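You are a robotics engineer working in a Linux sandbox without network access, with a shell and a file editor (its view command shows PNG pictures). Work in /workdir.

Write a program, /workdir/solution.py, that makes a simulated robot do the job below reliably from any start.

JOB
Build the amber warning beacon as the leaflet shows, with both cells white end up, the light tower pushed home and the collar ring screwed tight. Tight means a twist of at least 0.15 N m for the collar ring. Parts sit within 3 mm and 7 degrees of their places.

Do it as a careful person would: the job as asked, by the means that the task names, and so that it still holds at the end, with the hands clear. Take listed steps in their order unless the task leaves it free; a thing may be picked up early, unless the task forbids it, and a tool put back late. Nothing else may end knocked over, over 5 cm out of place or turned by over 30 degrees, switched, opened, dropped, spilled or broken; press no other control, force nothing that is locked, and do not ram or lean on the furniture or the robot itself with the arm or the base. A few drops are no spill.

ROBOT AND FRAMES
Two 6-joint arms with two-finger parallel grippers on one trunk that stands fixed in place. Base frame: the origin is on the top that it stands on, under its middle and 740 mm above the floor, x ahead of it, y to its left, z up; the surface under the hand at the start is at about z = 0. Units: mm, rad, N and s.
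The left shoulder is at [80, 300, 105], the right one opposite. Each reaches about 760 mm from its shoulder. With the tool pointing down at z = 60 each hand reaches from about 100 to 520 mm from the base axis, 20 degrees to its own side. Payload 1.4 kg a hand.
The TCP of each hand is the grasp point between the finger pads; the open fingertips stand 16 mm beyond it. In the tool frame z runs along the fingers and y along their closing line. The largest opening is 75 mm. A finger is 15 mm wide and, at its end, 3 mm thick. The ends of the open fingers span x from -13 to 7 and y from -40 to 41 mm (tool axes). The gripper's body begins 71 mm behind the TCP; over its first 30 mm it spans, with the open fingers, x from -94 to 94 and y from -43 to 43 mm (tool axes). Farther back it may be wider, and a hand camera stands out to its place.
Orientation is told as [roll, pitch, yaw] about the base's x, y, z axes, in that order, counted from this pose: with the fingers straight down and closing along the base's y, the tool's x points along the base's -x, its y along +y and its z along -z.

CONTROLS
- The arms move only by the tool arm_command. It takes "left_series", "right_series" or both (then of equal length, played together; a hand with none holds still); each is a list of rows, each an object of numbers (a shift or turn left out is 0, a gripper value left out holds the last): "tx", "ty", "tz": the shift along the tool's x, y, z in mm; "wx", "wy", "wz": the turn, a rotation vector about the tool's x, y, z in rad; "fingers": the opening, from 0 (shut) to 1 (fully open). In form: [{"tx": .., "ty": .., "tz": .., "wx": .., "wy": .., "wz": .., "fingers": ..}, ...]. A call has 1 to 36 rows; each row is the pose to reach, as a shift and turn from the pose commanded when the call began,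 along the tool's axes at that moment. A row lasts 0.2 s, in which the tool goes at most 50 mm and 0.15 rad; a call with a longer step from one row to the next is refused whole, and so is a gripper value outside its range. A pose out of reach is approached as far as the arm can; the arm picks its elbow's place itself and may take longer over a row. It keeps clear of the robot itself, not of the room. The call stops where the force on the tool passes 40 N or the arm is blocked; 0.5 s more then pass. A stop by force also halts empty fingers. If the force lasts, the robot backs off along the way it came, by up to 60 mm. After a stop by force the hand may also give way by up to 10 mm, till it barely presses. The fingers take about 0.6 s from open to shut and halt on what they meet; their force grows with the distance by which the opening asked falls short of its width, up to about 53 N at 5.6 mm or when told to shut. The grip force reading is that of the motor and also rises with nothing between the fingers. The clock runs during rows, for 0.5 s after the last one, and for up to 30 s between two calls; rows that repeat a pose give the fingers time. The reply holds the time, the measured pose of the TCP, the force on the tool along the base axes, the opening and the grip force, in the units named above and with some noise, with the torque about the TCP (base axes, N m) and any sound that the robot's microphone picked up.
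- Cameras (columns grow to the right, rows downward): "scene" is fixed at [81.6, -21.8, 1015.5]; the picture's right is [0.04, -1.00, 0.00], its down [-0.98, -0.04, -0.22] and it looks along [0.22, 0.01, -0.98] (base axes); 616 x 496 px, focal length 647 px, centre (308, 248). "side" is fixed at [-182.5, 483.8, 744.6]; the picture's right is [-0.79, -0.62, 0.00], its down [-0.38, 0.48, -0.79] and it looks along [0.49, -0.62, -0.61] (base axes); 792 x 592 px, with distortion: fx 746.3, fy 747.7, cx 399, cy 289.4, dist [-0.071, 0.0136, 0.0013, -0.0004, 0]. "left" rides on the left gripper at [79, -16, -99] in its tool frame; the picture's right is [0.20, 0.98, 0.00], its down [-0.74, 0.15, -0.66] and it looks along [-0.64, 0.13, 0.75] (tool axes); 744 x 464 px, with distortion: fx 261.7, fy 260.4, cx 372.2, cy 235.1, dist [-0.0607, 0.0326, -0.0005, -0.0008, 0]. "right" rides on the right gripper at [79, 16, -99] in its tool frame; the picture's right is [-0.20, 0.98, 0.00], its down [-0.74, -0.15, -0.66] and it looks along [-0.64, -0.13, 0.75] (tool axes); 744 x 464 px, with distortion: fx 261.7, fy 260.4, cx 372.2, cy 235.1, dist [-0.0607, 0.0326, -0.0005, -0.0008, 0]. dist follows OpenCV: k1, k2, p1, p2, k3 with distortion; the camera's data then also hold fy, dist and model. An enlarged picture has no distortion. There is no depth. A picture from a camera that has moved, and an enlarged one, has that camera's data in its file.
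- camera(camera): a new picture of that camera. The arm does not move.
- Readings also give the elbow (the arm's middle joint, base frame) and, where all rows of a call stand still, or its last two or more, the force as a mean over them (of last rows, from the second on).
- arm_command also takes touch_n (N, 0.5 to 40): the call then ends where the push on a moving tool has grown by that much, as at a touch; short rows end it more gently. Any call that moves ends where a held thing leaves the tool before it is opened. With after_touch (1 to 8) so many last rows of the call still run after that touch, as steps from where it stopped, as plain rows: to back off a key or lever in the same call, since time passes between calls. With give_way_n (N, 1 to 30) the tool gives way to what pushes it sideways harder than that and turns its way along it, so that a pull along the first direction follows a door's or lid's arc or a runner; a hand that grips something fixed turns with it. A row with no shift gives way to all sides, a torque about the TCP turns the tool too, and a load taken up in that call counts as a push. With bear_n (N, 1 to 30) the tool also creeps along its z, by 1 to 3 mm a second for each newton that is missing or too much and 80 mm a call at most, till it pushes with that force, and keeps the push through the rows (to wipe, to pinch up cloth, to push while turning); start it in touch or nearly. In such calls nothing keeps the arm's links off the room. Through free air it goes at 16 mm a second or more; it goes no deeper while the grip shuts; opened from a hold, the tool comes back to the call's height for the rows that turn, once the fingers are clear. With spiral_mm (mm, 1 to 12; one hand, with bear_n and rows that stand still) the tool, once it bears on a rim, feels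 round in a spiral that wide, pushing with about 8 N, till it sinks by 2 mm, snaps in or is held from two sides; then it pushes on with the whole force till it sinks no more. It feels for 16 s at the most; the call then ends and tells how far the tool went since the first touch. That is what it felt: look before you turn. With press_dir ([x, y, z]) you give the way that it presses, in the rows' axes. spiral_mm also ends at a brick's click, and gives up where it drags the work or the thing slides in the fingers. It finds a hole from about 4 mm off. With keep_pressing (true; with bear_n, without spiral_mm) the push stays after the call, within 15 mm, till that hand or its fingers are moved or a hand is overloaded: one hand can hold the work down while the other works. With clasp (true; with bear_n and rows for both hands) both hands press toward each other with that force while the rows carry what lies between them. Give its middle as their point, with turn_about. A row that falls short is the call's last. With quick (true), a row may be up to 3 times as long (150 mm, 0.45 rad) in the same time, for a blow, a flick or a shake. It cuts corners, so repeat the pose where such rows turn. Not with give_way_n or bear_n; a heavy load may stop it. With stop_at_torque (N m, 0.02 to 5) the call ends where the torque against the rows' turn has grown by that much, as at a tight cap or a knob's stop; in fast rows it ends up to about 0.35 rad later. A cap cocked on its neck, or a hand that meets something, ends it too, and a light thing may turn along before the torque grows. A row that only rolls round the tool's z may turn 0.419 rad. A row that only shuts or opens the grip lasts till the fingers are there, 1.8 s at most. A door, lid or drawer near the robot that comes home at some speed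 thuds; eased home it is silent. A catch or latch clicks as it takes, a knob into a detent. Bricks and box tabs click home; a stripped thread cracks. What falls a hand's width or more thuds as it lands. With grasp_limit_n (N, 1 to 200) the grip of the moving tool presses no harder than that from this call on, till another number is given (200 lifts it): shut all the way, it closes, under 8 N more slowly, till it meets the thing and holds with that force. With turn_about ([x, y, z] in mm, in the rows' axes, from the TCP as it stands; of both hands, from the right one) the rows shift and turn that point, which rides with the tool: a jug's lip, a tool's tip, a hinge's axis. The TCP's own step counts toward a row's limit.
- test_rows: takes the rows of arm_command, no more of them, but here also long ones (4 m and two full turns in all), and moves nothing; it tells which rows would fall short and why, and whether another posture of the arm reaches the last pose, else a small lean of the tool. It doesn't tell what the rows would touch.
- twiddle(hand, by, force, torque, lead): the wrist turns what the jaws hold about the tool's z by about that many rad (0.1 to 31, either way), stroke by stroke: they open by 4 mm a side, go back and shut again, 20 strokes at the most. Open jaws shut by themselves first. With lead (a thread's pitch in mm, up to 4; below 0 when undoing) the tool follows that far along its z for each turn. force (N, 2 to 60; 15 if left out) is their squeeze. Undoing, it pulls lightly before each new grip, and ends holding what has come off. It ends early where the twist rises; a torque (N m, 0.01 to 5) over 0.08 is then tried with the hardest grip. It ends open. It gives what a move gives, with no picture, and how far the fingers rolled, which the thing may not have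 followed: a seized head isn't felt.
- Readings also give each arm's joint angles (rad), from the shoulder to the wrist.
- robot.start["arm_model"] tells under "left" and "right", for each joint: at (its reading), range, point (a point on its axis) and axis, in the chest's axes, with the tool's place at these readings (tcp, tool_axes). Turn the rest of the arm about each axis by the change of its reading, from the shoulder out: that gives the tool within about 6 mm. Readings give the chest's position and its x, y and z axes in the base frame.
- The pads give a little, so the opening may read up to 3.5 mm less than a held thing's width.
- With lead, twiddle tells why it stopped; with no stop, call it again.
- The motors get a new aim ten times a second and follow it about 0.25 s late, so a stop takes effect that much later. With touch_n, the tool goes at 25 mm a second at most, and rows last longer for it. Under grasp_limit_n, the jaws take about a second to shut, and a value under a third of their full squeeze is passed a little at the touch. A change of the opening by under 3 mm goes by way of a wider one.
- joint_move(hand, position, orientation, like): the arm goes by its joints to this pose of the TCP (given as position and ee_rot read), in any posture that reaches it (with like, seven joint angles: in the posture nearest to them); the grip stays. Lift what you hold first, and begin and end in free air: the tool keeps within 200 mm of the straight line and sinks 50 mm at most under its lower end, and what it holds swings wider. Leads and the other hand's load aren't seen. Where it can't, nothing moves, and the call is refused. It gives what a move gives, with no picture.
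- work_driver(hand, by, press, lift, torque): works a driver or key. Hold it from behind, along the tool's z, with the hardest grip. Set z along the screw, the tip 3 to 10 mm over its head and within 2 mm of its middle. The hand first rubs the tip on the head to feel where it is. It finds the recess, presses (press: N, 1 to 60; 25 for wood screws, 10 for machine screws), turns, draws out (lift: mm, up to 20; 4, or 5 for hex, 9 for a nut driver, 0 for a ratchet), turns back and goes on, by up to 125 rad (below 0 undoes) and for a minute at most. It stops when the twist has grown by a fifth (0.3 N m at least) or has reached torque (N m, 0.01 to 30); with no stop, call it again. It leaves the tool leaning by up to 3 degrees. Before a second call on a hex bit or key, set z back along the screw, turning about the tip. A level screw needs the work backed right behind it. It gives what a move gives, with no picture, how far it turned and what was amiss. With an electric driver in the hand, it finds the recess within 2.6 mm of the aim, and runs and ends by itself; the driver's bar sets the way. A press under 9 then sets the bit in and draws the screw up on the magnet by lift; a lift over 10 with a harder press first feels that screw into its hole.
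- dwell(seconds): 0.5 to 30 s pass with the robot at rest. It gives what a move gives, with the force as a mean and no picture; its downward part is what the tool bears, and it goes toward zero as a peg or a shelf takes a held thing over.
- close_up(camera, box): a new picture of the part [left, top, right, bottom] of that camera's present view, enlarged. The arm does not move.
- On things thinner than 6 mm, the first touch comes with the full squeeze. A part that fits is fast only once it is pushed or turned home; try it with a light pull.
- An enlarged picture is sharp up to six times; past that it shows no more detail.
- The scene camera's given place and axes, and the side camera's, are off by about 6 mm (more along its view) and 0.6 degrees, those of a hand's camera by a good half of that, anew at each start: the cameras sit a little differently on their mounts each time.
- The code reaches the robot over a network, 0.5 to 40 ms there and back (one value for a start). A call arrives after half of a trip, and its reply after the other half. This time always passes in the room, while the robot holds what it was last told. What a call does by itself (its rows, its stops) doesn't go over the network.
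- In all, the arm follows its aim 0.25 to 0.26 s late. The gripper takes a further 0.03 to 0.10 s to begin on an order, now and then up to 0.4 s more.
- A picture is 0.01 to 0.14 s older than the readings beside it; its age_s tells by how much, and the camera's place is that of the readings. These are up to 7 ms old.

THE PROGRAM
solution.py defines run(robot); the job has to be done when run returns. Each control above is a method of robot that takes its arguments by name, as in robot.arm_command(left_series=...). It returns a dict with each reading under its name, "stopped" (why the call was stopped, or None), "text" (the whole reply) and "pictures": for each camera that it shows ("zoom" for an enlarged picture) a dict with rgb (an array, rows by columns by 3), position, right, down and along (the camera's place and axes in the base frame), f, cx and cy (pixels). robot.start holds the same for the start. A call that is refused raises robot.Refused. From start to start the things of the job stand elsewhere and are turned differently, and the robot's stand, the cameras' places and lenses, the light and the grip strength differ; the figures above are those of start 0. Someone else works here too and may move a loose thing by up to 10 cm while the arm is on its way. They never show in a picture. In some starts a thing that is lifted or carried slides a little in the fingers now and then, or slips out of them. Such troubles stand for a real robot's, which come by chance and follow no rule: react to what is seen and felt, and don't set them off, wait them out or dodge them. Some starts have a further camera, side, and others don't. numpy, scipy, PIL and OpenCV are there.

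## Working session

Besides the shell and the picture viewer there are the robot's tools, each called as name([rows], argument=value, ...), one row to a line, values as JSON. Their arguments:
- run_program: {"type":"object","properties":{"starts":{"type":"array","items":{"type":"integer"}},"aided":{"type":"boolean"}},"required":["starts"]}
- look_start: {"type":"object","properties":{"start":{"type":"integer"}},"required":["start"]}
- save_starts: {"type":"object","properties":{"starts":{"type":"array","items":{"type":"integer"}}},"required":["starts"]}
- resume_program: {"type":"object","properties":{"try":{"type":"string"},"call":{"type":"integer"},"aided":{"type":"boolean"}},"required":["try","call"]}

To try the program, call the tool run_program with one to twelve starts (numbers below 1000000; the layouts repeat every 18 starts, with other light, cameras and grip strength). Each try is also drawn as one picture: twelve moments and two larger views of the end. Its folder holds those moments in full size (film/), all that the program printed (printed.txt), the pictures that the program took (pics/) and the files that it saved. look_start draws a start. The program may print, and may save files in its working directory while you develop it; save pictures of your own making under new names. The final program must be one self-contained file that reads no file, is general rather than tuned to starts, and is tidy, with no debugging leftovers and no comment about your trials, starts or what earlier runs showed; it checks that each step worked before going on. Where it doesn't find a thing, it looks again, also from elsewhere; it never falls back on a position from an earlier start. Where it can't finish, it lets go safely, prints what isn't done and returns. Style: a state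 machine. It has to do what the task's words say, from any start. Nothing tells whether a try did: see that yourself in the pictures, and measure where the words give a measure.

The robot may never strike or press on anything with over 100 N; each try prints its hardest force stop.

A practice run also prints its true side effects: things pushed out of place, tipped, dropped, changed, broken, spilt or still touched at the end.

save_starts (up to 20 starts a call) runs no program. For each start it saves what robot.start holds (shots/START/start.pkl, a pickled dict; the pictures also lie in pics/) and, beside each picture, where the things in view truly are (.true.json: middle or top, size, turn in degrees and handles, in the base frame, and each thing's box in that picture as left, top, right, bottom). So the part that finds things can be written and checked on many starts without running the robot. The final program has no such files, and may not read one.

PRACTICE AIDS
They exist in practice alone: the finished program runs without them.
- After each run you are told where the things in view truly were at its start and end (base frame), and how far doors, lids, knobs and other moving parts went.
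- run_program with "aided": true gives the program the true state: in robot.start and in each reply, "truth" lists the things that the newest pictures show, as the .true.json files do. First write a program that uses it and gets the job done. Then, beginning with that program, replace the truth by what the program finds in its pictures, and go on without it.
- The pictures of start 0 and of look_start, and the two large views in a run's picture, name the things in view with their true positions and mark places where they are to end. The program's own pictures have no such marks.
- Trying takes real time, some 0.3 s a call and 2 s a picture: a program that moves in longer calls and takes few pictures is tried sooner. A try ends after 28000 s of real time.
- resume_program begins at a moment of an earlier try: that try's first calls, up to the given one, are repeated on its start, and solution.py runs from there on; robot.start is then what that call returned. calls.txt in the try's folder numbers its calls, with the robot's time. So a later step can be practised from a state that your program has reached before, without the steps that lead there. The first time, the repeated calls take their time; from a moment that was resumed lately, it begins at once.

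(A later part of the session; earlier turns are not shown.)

View /workdir/pics/m1.png

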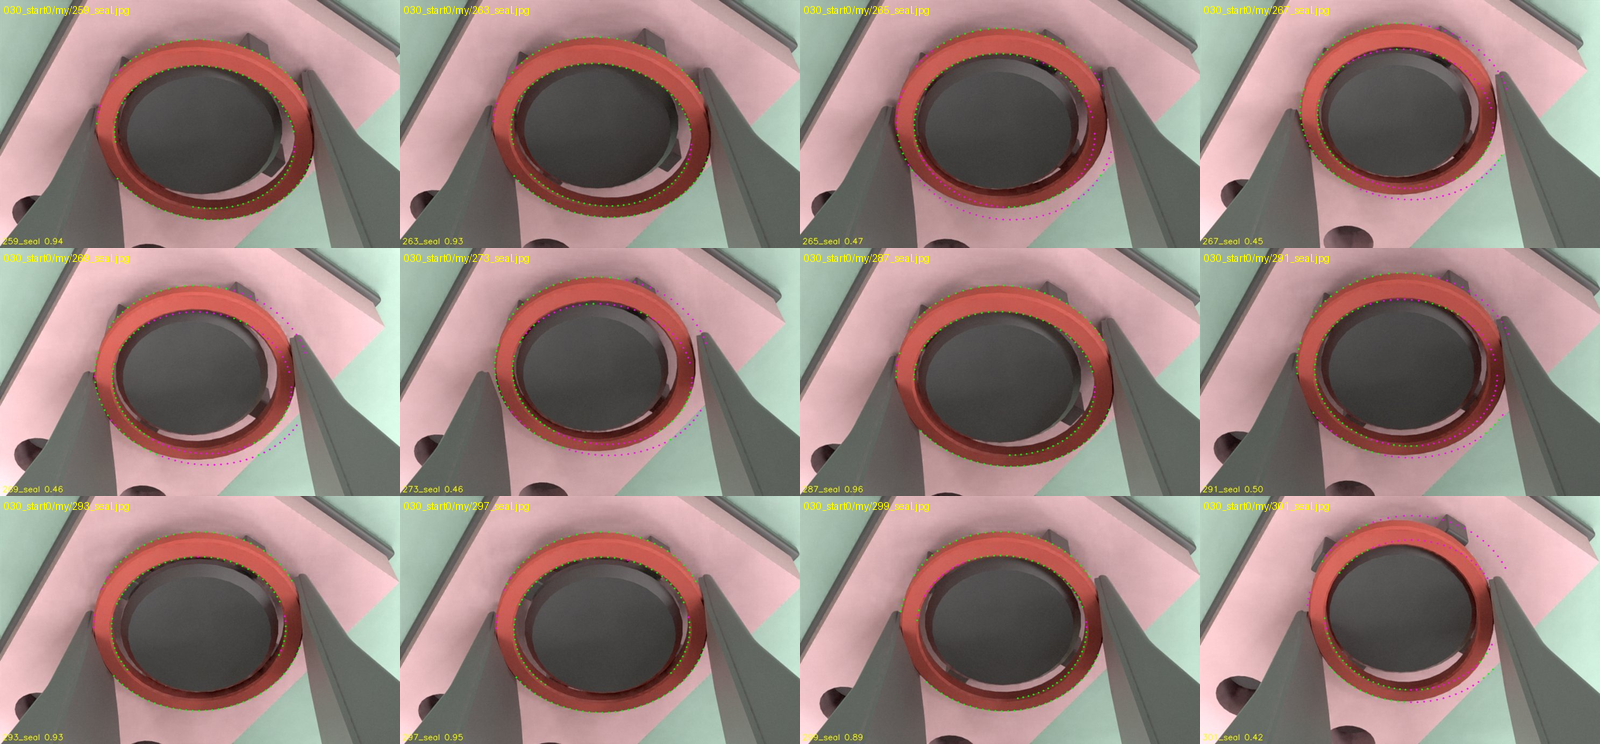

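```bash
cd /workdir && wc -l src/*.py && ls runs | tail -8
```

```text
    29 src/00_head.py
    73 src/05_geom.py
   148 src/10_shapes.py
    96 src/12_parts.py
   168 src/20_vision.py
   303 src/30_arm.py
    83 src/35_calib.py
   171 src/40_world.py
   237 src/45_survey.py
   245 src/50_plan.py
   366 src/60_skills.py
   216 src/70_job.py
  2135 total
028_start13
028_start14
028_start15
028_start16
028_start17
028_start9
029_start0
030_start0
```

```bash
cd /workdir && cat src/00_head.py src/05_geom.py src/10_shapes.py src/12_parts.py
```

```text
"""Builds the amber warning beacon: cells, flasher board, light tower, seal ring, lens and collar ring.

Parts are found in the fixed cameras and then measured in enlarged hand-camera pictures by fitting their
outlines. The same pictures calibrate each arm, whose readings are some degrees off. A state machine takes the
leaflet's steps in order, looks at the result of each one, and repeats what did not work.
Units: mm, rad, N. Poses are 4 x 4 matrices in the base frame.
"""
import collections
import functools
import itertools

import cv2
import numpy as np
from scipy import ndimage

UP = np.array([0.0, 0.0, 1.0])
DEG = np.pi / 180


class Setback(Exception):
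    """A step did not work out; the state machine looks again and decides what to repeat."""


class Missing(Setback):
    def __init__(self, part):
        super().__init__(f"the {part.kind} is not where it was expected")
        self.part = part


# ---------------------------------------------------------------- geometry

def rot(vector):
    return cv2.Rodrigues(np.asarray(vector, float))[0]


def rotvec(matrix):
    return cv2.Rodrigues(np.ascontiguousarray(matrix[:3, :3]))[0].ravel()


def frame(position=(0, 0, 0), rotation=None):
    pose = np.eye(4)
    pose[:3, 3] = position
    if rotation is not None:
        pose[:3, :3] = rotation
    return pose


def upright(position, yaw=0.0):
    return frame(position, rot(UP * yaw))


def inverse(pose):
    return frame(-pose[:3, :3].T @ pose[:3, 3], pose[:3, :3].T)


def apply(pose, points):
    return np.asarray(points, float) @ pose[:3, :3].T + pose[:3, 3]


def shifted(pose, shift):
    return frame(pose[:3, 3] + shift, pose[:3, :3])


def nudged(pose, twist):
    """The pose shifted by twist[:3] and turned about its own origin by twist[3:], both in base axes."""
    return frame(pose[:3, 3] + twist[:3], rot(twist[3:]) @ pose[:3, :3])


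def twist_to(start, end):
    return np.r_[end[:3, 3] - start[:3, 3], rotvec(end[:3, :3] @ start[:3, :3].T)]


def unit(vectors):
    vectors = np.asarray(vectors, float)
    return vectors / np.maximum(np.linalg.norm(vectors, axis=-1, keepdims=True), 1e-9)


def norm(vector):
    return float(np.linalg.norm(vector))


def wrapped(angle, period=2 * np.pi):
    return (angle + period / 2) % period - period / 2


def yaw_of(pose):
    return float(np.arctan2(pose[1, 0] - pose[0, 1], pose[0, 0] + pose[1, 1]))


def tilt_of(pose):
    return float(np.arccos(np.clip(pose[2, 2], -1, 1)))


def first(items):
    return items[0]


def orthonormal(matrix):
    u, _, v = np.linalg.svd(matrix)
    return u @ v


# ---------------------------------------------------------------- shapes

# What tells the two sides of an edge apart: weights on the logarithms of red, green and blue.
CUES = {
    "dark": (-0.5, -0.5, -0.5),
    "faint": (-1.5, -1.5, -1.5),
    "light": (0.5, 0.5, 0.5),
    "white": (3.0, -2.0, 0.5),
    "yellow": (0.5, 0.5, -1.0),
    "blue": (-1.0, 0.0, 1.0),
    "red": (1.5, -1.5, 0.0),
    "amber": (1.5, -0.5, -1.0),
}
SIDES = {"in": (-1, 0), "out": (1, 0), "up": (0, 1), "down": (0, -1)}
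CELL = 4.0
GRID = np.stack(np.meshgrid(np.arange(-60, 720, CELL), np.arange(-800, 700, CELL), [0.0], indexing="ij"), -1)[:, :, 0]


class Rim:
    """A level circle. Its cue colour lies to `side`; `arc` may keep only the half near to or far from the eye."""

    def __init__(self, radius, z, cue, side="in", arc=None, at=(0, 0)):
        self.radius, self.centre, self.cue, self.side, self.arc = radius, np.array([*at, z], float), cue, side, arc
        self.count = int(np.clip(2 * np.pi * radius / 1.4, 16, 90))

    def sample(self, eye):
        angles = (np.arange(self.count) + 0.5) * 2 * np.pi / self.count
        radial = np.stack([np.cos(angles), np.sin(angles), 0 * angles], 1)
        points = self.centre + self.radius * radial
        facing = (unit(eye - points) * radial).sum(1)
        keep = {None: np.ones(self.count, bool), "near": facing > 0.08, "far": facing < 0.0}[self.arc]
        outward, upward = SIDES[self.side]
        return points, np.cross(UP, radial), outward * radial + upward * UP, keep


class Flank:
    """The two outlines of an upright cylinder or cone, from (radius, z) `low` to `high`."""

    def __init__(self, low, high, cue, at=(0, 0)):
        self.low, self.high, self.cue, self.at = low, high, cue, np.array([*at, 0], float)
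        self.count = int(np.clip(abs(high[1] - low[1]) / 1.4, 2, 24))

    def sample(self, eye):
        (r0, z0), (r1, z1) = self.low, self.high
        slope = (r1 - r0) / (z1 - z0)
        away = eye - self.at
        cosine = (r0 + slope * (away[2] - z0)) / max(np.hypot(*away[:2]), 1e-6)
        angles = np.arctan2(away[1], away[0]) + np.repeat([-1, 1], self.count) * np.arccos(np.clip(cosine, -1, 1))
        radial = np.stack([np.cos(angles), np.sin(angles), 0 * angles], 1)
        heights = np.tile((np.arange(self.count) + 0.5) / self.count, 2)[:, None] * (z1 - z0)
        points = self.at + (r0 + slope * heights) * radial + (z0 + heights) * UP
        return points, unit(UP + slope * radial), -radial, np.full(len(points), abs(cosine) < 0.95)


class Line:
    """A straight edge with its cue colour toward `side`; it counts only where the eye sees the face `shown`
    and does not see the face `hidden` (both are outward normals)."""

    def __init__(self, start, end, cue, side, shown=None, hidden=None):
        self.start, self.end, self.side = np.array(start, float), np.array(end, float), np.array(side, float)
        self.cue, self.shown, self.hidden = cue, shown, hidden
        self.count = int(np.clip(norm(self.end - self.start) / 1.4, 2, 24))

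    def sample(self, eye):
        along = self.end - self.start
        points = self.start + (np.arange(self.count)[:, None] + 0.5) / self.count * along
        sight = unit(eye - self.start - along / 2)
        keep = ((self.shown is None or sight @ self.shown > 0.15)
                and (self.hidden is None or sight @ self.hidden < 0.02))
        ones = np.ones((self.count, 1))
        return points, ones * unit(along), ones * self.side, np.full(self.count, keep)


def outline(corners, cue, shown):
    """The edges of a flat polygon filled with the cue colour."""
    corners = np.array(corners, float)
    return [Line(a, b, cue, corners.mean(0) - (a + b) / 2, shown=np.array(shown, float))
            for a, b in zip(corners, np.roll(corners, -1, 0))]


def box_outline(low, high, cue):
    """The edges of a box, each counted where it parts a face that is seen from one that is not."""
    bounds, axes, edges = np.array([low, high], float), np.eye(3), []
    for face, other in itertools.permutations(range(3), 2):
        along = 3 - face - other
        for i, j in itertools.product((0, 1), repeat=2):
            ends = np.zeros((2, 3))
            ends[:, face], ends[:, other], ends[:, along] = bounds[i, face], bounds[j, other], bounds[:, along]
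            shown, hidden = (2 * i - 1) * axes[face], (2 * j - 1) * axes[other]
            edges.append(Line(*ends, cue, -hidden, shown, hidden))
    return edges


class Tube:
    """An upright solid of revolution with straight walls."""

    def __init__(self, radius, z0, z1, bore=0.0, at=(0, 0)):
        self.radius, self.z0, self.z1, self.bore, self.at = radius, z0, z1, bore, at

    def distance(self, points):
        r = np.hypot(points[..., 0] - self.at[0], points[..., 1] - self.at[1])
        sideways = np.maximum(r - self.radius, self.bore - r) if self.bore else r - self.radius
        return np.maximum(sideways, np.maximum(self.z0 - points[..., 2], points[..., 2] - self.z1))


class Box:
    def __init__(self, low, high):
        self.low, self.high = np.array(low, float), np.array(high, float)

    def distance(self, points):
        return np.maximum(self.low - points, points - self.high).max(-1)


class Relief:
    """What stands on the marked cells of the table's grid: up to `height`, leaning away from the free cells."""

    def __init__(self, marked, height, lean=0.0):
        self.gaps = CELL * (ndimage.distance_transform_edt(~marked) - ndimage.distance_transform_edt(marked))
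        self.height, self.lean = height, lean

    def distance(self, points):
        gaps, z = self.gaps[cells_at(points)], points[..., 2]
        return np.maximum(gaps * np.cos(self.lean) + z * np.sin(self.lean), z - self.height)


def cells_at(points):
    index = np.rint((points[..., :2] - GRID[0, 0, :2]) / CELL).astype(int)
    return tuple(np.moveaxis(np.clip(index, 0, np.array(GRID.shape[:2]) - 1), -1, 0))


class Shape:
    """The edges by which a thing is recognised, the solids that it fills, and the turn about its z after which
    it looks the same again (0 for a round thing)."""

    def __init__(self, edges, solids, period=0.0):
        self.edges, self.solids, self.period = edges, solids, period
        if edges:
            samples = [edge.sample(np.array([300.0, 0, 300]))[0] for edge in edges]
            self.cues = np.concatenate([[list(CUES).index(edge.cue)] * len(points) for edge, points in zip(edges, samples)])
            self.cloud = np.vstack(samples)[::3]

    def distance(self, points):
        return np.min([solid.distance(points) for solid in self.solids], 0)

    def sample(self, eye):
        return [np.concatenate(column) for column in zip(*(edge.sample(eye) for edge in self.edges))]


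# ---------------------------------------------------------------- the parts, each in its own frame (z up, 0 at its foot)

WELL_X, WELL_FLOOR, NECK_TOP = 9.2, 38.0, 53.3
POST_Y, POST_SHOULDER, POST_TIP = 14.4, 65.5, 74.0
SEAL_HEIGHT, HOLDER_TOP = 3.5, 15.5
SOCKET_TOP, TOWER_HALF, TOWER_HEIGHT, BLADE_LENGTH = 11.6, 6.3, 23.6, 8.1
SEAT_HEIGHTS = {"cell": WELL_FLOOR, "board": 66.0, "tower": 66.0 + SOCKET_TOP, "seal": 46.0, "lens": 50.0, "collar": 41.5}


def base_shape():
    edges = [Rim(29.75, 0, "dark", "up", "near"), Rim(29.75, 7.65, "dark", "in", "far"),
             Flank((29.75, 0), (29.75, 7.65), "dark"), Rim(27.2, 7.65, "yellow", "up", "near"),
             Flank((27.3, 15), (27.3, 32), "yellow"), Rim(24.65, 33, "yellow", "out", "near"),
             Flank((24.9, 38), (24.9, 43), "dark"), Rim(24.8, 44, "dark", "in", "far"),
             Rim(20.05, NECK_TOP, "dark", "in", "far"), Rim(20.05, NECK_TOP, "faint", "down", "near")]
    solids = [Tube(29.75, 0, 7.65), Tube(27.2, 0, 32.7), Tube(24.65, 0, 44), Tube(20.05, 0, NECK_TOP - 0.8)]
    for k in (-1, 1):
        well, post = (k * WELL_X, 0), (0, k * POST_Y)
        edges += [Rim(8.5, NECK_TOP, "faint", "in", "near", well), Rim(8.15, NECK_TOP - 0.8, "faint", "in", "far", well),
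                  Flank((2.65, NECK_TOP), (2.65, POST_SHOULDER), "faint", post),
                  Flank((1.66, POST_SHOULDER), (1.66, 70.8), "dark", post),
                  Flank((1.66, 70.8), (0.4, POST_TIP), "dark", post)]
        solids += [Tube(2.65, 0, POST_SHOULDER, at=post), Tube(1.66, 0, 71, at=post), Tube(0.9, 0, POST_TIP, at=post)]
    return Shape(edges, solids, np.pi)


def cell_shape():
    return Shape([Rim(7.5, 0, "blue", "up", "near"), Flank((7.5, 0), (7.5, 18.1), "blue"),
                  Rim(7.5, 18.1, "blue", "down", "near"), Flank((7.5, 18.1), (7.5, 25.5), "white"),
                  Rim(7.5, 25.5, "white", "in", "far"), Rim(4.2, 25.5, "blue"), Rim(2.9, 26.6, "blue", "out"),
                  Rim(7.5, 0, "blue", "in", "far")],
                 [Tube(7.5, 0, 25.5), Tube(2.9, 0, 26.6)])


def board_shape():
    socket = (-8.48, -6.0, 1.3), (8.48, 6.0, SOCKET_TOP)
    edges = [Rim(18.55, 1.3, "white", "in", "far"), Rim(18.55, -0.2, "white", "up", "near")] + box_outline(*socket, "dark")
    for y in (-POST_Y, POST_Y):
        edges += [Rim(3.25, 1.3, "yellow", at=(0, y)), Rim(2.3, 1.3, "yellow", "out", at=(0, y))]
    return Shape(edges, [Tube(18.55, -0.3, 1.4), Box(*socket)], np.pi)


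def tower_shape():
    """The foot of the tower is that of its white body; the blades reach below it."""
    body = (-TOWER_HALF, -TOWER_HALF, 0), (TOWER_HALF, TOWER_HALF, TOWER_HEIGHT)
    edges = box_outline(*body, "white")
    for quarter, z in itertools.product(range(4), (4.4, 11.8, 19.2)):
        turn = rot(UP * quarter * np.pi / 2)
        lamp = [(TOWER_HALF + 0.35, 2.57 * a, z + 2.57 * b) for a, b in ((-1, -1), (1, -1), (1, 1), (-1, 1))]
        edges += outline(lamp @ turn.T, "yellow", turn[:, 0])
    for x in (-3.35, 3.35):
        edges += [Line((x + k * 1.52, 0, 0), (x + k * 1.52, 0, 2 - BLADE_LENGTH), "yellow", (-k, 0, 0)) for k in (-1, 1)]
        edges += [Line((x - 0.4, 0, -BLADE_LENGTH), (x + 0.4, 0, -BLADE_LENGTH), "yellow", UP)]
    return Shape(edges, [Box(*body)], np.pi)


def seal_shape():
    return Shape([Rim(24.7, 0, "red", "up", "near"), Rim(24.7, SEAL_HEIGHT, "red", "in", "far"),
                  Rim(20.6, SEAL_HEIGHT, "red", "out", "near"), Rim(20.6, SEAL_HEIGHT, "light", "out", "far")],
                 [Tube(24.7, 0, SEAL_HEIGHT, 20.6)])


def lens_shape():
    return Shape([Rim(24.8, 0, "amber", "up", "near"), Flank((22.2, 14), (21.25, 52), "amber"),
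                  Rim(19.8, 58.7, "amber", "in", "far")],
                 [Tube(24.8, 0, 2.5), Tube(21.2, 0, 55), Tube(19.3, 0, 58.2), Tube(12, 0, 62)])


def collar_shape():
    return Shape([Rim(29.45, 0, "dark", "up", "near"), Flank((29.25, 2), (29.25, 17.5), "dark"),
                  Rim(28.25, 19.5, "dark", "in", "far"), Rim(23.05, 19.5, "dark", "out", "near"),
                  Rim(25.8, 0, "dark", "up", "far")],
                 [Tube(29.2, 0, 17, 26.0), Tube(28.2, 17, 19.5, 23.05)])


def holder_shape():
    """The pink slab on whose boss the seal ring comes; the boss is at its origin."""
    corners = [(x, y, HOLDER_TOP) for x, y in ((-34, -36), (110, -36), (110, 36), (-34, 36))]
    return Shape(outline(corners, "red", UP) + [Rim(18.5, 29.5, "dark", "in", "far")],
                 [Box((-36, -38, 0), (112, 38, 3)), Box((-34, -36, 0), (110, 36, HOLDER_TOP - 0.5)), Tube(19.5, 0, 29)],
                 2 * np.pi)


def on_side(radius, roll=0.0):
    return frame(UP * radius, rot([np.pi / 2, 0, 0]) @ rot(UP * roll))


SHAPES = {"base": base_shape(), "cell": cell_shape(), "board": board_shape(), "tower": tower_shape(),
          "seal": seal_shape(), "lens": lens_shape(), "collar": collar_shape(), "holder": holder_shape()}
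# The ways in which each thing may rest on the table.
POSTURES = {kind: [frame()] for kind in SHAPES}
POSTURES["cell"].append(on_side(7.5))
POSTURES["seal"] = [frame(UP * z) for z in (25, 0, HOLDER_TOP)]
POSTURES["tower"] = [on_side(6.65), on_side(6.65, np.pi / 2)]
```

```bash
cd /workdir && cat src/20_vision.py
```

```text
# ---------------------------------------------------------------- pictures and fitting

RAY_STEPS = np.r_[np.arange(0.6, 6, 0.6), np.arange(6, 36, 1.2), np.arange(36, 120, 3.0)]
CUE_WEIGHTS = np.array(list(CUES.values()), np.float32)


def camera_pose(picture):
    axes = np.array([picture["right"], picture["down"], picture["along"]], float).T
    return frame(picture["position"], orthonormal(axes))


class View:
    """A picture with the pose of its camera and the things, as (shape, pose), that may hide others in it."""

    def __init__(self, picture, pose=None, screens=()):
        self.rgb = picture["rgb"].astype(np.float32)
        self.logs = np.log(cv2.GaussianBlur(self.rgb, (0, 0), 1.0) + 12)
        self.size = np.array(self.rgb.shape[1::-1])
        self.pose = camera_pose(picture) if pose is None else pose
        self.focal = np.array([picture["f"], picture.get("fy", picture["f"])], float)
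        self.centre = np.array([picture["cx"], picture["cy"]], float) - 0.5
        self.dist = np.array(picture.get("dist", np.zeros(5)), float)
        self.screens = list(screens)

    @property
    def eye(self):
        return self.pose[:3, 3]

    def project(self, points):
        local = apply(inverse(self.pose), points)
        flat = np.clip(local[..., :2] / np.maximum(local[..., 2:], 1e-3), -3, 3)
        square = (flat ** 2).sum(-1, keepdims=True)
        return flat * (1 + self.dist[0] * square + self.dist[1] * square ** 2) * self.focal + self.centre

    def on_plane(self, pixels, z):
        seen = flat = (np.asarray(pixels, float) - self.centre) / self.focal
        for _ in range(6):
            square = (flat ** 2).sum(-1, keepdims=True)
            flat = seen / (1 + self.dist[0] * square + self.dist[1] * square ** 2)
        rays = np.concatenate([flat, np.ones_like(flat[..., :1])], -1) @ self.pose[:3, :3].T
        return self.eye + rays * (z - self.eye[2]) / np.minimum(rays[..., 2:], -1e-3)

    def scale(self, point):
        """Pixels per mm at a point."""
        return self.focal[0] / max(apply(inverse(self.pose), point)[2], 1.0)

    def holds(self, pixels, margin=3):
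        return ((pixels > margin) & (pixels < self.size - 1 - margin)).all(-1)

    def hidden(self, points, screens):
        rays = points[:, None] + RAY_STEPS[:, None] * unit(self.eye - points)[:, None]
        covered = np.zeros(len(points), bool)
        for shape, pose in screens:
            covered |= (shape.distance(apply(inverse(pose), rays)) < -0.12).any(1)
        return covered

    def read(self, image, pixels):
        pixels = pixels.astype(np.float32)
        return cv2.remap(image, pixels[..., 0], pixels[..., 1], cv2.INTER_LINEAR, borderMode=cv2.BORDER_REPLICATE)


class Trace:
    """The points of a shape's edges that a view shows, with their places and normals in the picture."""

    def __init__(self, view, shape, pose, chosen=None):
        points, tangents, sides, keep = shape.sample(apply(inverse(pose), view.eye))
        points = apply(pose, points)
        if chosen is None:
            chosen = np.flatnonzero(keep)
            chosen = chosen[~view.hidden(points[chosen], [(shape, pose)] + view.screens)]
        self.chosen, self.points, self.cues = chosen, points[chosen], shape.cues[chosen]
        self.pixels = view.project(self.points)
        ahead = unit(view.project(self.points + 0.1 * tangents[chosen] @ pose[:3, :3].T) - self.pixels)
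        inward = view.project(self.points + 0.1 * unit(sides[chosen]) @ pose[:3, :3].T) - self.pixels
        normals = ahead[:, ::-1] * [1, -1]
        self.normals = normals * np.sign((normals * inward).sum(1))[:, None]


def find_edges(view, trace, reach):
    """For each traced point: how far along its normal the picture's edge lies, and how strong that edge is."""
    half = int(np.ceil(reach)) + 4
    offsets = np.arange(-half, half + 1)
    along = trace.normals[:, ::-1] * [1, -1]
    pixels = trace.pixels[:, None] + offsets[:, None] * trace.normals[:, None]
    colours = np.mean([view.read(view.rgb, pixels + k * along[:, None]) for k in (-2, -1, 0, 1, 2)], 0)
    signal = (np.log(colours + 12) * CUE_WEIGHTS[trace.cues][:, None]).sum(-1)
    rise = 3 * ndimage.gaussian_filter1d(signal, 1.2, axis=1, order=1, mode="nearest")
    peaks = (rise >= np.roll(rise, 1, 1)) & (rise >= np.roll(rise, -1, 1)) & (np.abs(offsets) <= half - 4)
    merit = np.where(peaks, np.tanh(rise / 0.4), -1) * np.exp(-(offsets / reach) ** 2)
    best, rows = merit.argmax(1).clip(4, 2 * half - 4), np.arange(len(merit))
    window = colours[rows[:, None], best[:, None] + np.arange(-4, 5)]
    step = window[:, 6] - window[:, 2]
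    slopes = np.maximum((np.diff(window, axis=1) * step[:, None]).sum(-1), 0) ** 2
    slopes *= [0.2, 0.8, 1, 1, 1, 1, 0.8, 0.2]
    fine = (slopes * np.arange(-3.5, 4)).sum(1) / np.maximum(slopes.sum(1), 1e-6)
    strength = np.where(merit[rows, best] > 0, rise[rows, best], 0) * view.holds(trace.pixels)
    return offsets[best] + fine, strength


class Fit:
    """A fitted pose, the share of edge points that were met, and the pose's information matrix."""

    def __init__(self, pose, quality=0.0, count=0, information=None):
        self.pose, self.quality, self.count = pose, quality, count
        self.information = np.zeros((6, 6)) if information is None else information


def fit(view, shape, pose, spread, reach=2.0):
    """Draws a shape's edges onto those of the picture. `spread` tells how well the pose is known: six
    deviations (shift and turn, base axes) or their covariance; `reach` is the first search range in mm."""
    spread = np.asarray(spread, float)
    prior = np.diag(1 / spread ** 2) if spread.ndim == 1 else np.linalg.inv(spread)
    if not shape.period:
        prior[3:, 3:] += 1e6 * np.outer(pose[:3, 2], pose[:3, 2])
    scale, start, chosen = view.scale(pose[:3, 3]), pose, None
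    ranges = np.geomspace(max(reach * scale, 2.5), max(0.3 * scale, 2.0), 7)
    for turn, span in enumerate(ranges):
        trace = Trace(view, shape, pose, None if turn in (0, 3) else chosen)
        chosen = trace.chosen
        if len(chosen) < 8:
            return Fit(start)
        gaps, strength = find_edges(view, trace, span)
        arms = trace.points - pose[:3, 3]
        moves = [np.broadcast_to(axis, arms.shape) for axis in np.eye(3)] + [np.cross(axis, arms) for axis in np.eye(3)]
        jacobian = np.stack([((view.project(trace.points + 1e-3 * move) - trace.pixels) * trace.normals).sum(1) / 1e-3
                             for move in moves], 1)
        trust = np.clip((strength - 0.05) / 0.25, 0, 1)
        twist, drift = np.zeros(6), twist_to(start, pose)
        for width in np.geomspace(span, max(span / 4, 0.9), 5):
            weights = trust / (1 + ((gaps - jacobian @ twist) / width) ** 2) ** 2 / (2 * width) ** 2
            information = (jacobian.T * weights) @ jacobian
            twist = np.linalg.solve(information + prior, (jacobian.T * weights) @ gaps - prior @ drift)
        pose = nudged(pose, twist)
    met = (np.abs(gaps - jacobian @ twist) < max(0.22 * scale, 1.2)) & (strength > 0.12)
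    shown = view.holds(trace.pixels)
    return Fit(pose, met.sum() / max(shown.sum(), 0.5 * len(shown)), int(met.sum()), information)


def search(view, shape, pose, radius, grain=1.5):
    """Slides a shape over the picture, by up to `radius` mm on the level; gives the best score and pose."""
    trace = Trace(view, shape, pose)
    if len(trace.chosen) < 8:
        return -1.0, pose
    centre = trace.points.mean(0)
    scale = view.scale(centre)
    gap = max(grain * scale * 0.8, 1.0)
    steps = np.arange(-np.ceil(radius / grain), np.ceil(radius / grain) + 1) * grain
    shifts = np.array([(x, y, 0) for x in steps for y in steps if np.hypot(x, y) <= radius + 1e-6])
    slides = view.project(centre + shifts) - view.project(centre)
    some = slice(None, None, max(1, len(trace.chosen) // 110))
    pixels, normals = trace.pixels[some] + slides[:, None], gap * trace.normals[some]
    contrast = view.read(view.logs, pixels + normals) - view.read(view.logs, pixels - normals)
    scores = (np.tanh((contrast * CUE_WEIGHTS[trace.cues[some]]).sum(-1) / 0.5) * view.holds(pixels)).mean(1)
    return float(scores.max()), shifted(pose, shifts[scores.argmax()])


def find(view, shape, pose, doubt):
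    """Searches for a shape as far from `pose` as the covariance `doubt` allows, and fits it."""
    radius = 3 * np.sqrt(max(doubt[0, 0], doubt[1, 1]))
    period = 2 * np.pi if tilt_of(pose) > 1 else shape.period
    steps = int(min(3 * np.sqrt(doubt[5, 5]), period / 2) / (12 * DEG))
    guesses = [nudged(pose, np.r_[np.zeros(5), k * 12 * DEG]) for k in range(-steps, steps + 1)]
    found = [search(view, shape, guess, radius, np.clip(radius / 10, 0.8, 2.5)) for guess in guesses]
    guesses = [guess for _, guess in sorted(found, key=lambda item: -item[0])[:4]] + [pose]
    guesses = [fit(view, shape, guess, doubt, np.clip(radius / 5, 1.5, 3)).pose for guess in guesses]
    return max((fit(view, shape, guess, doubt, 1.0) for guess in guesses), key=lambda result: result.quality)
```

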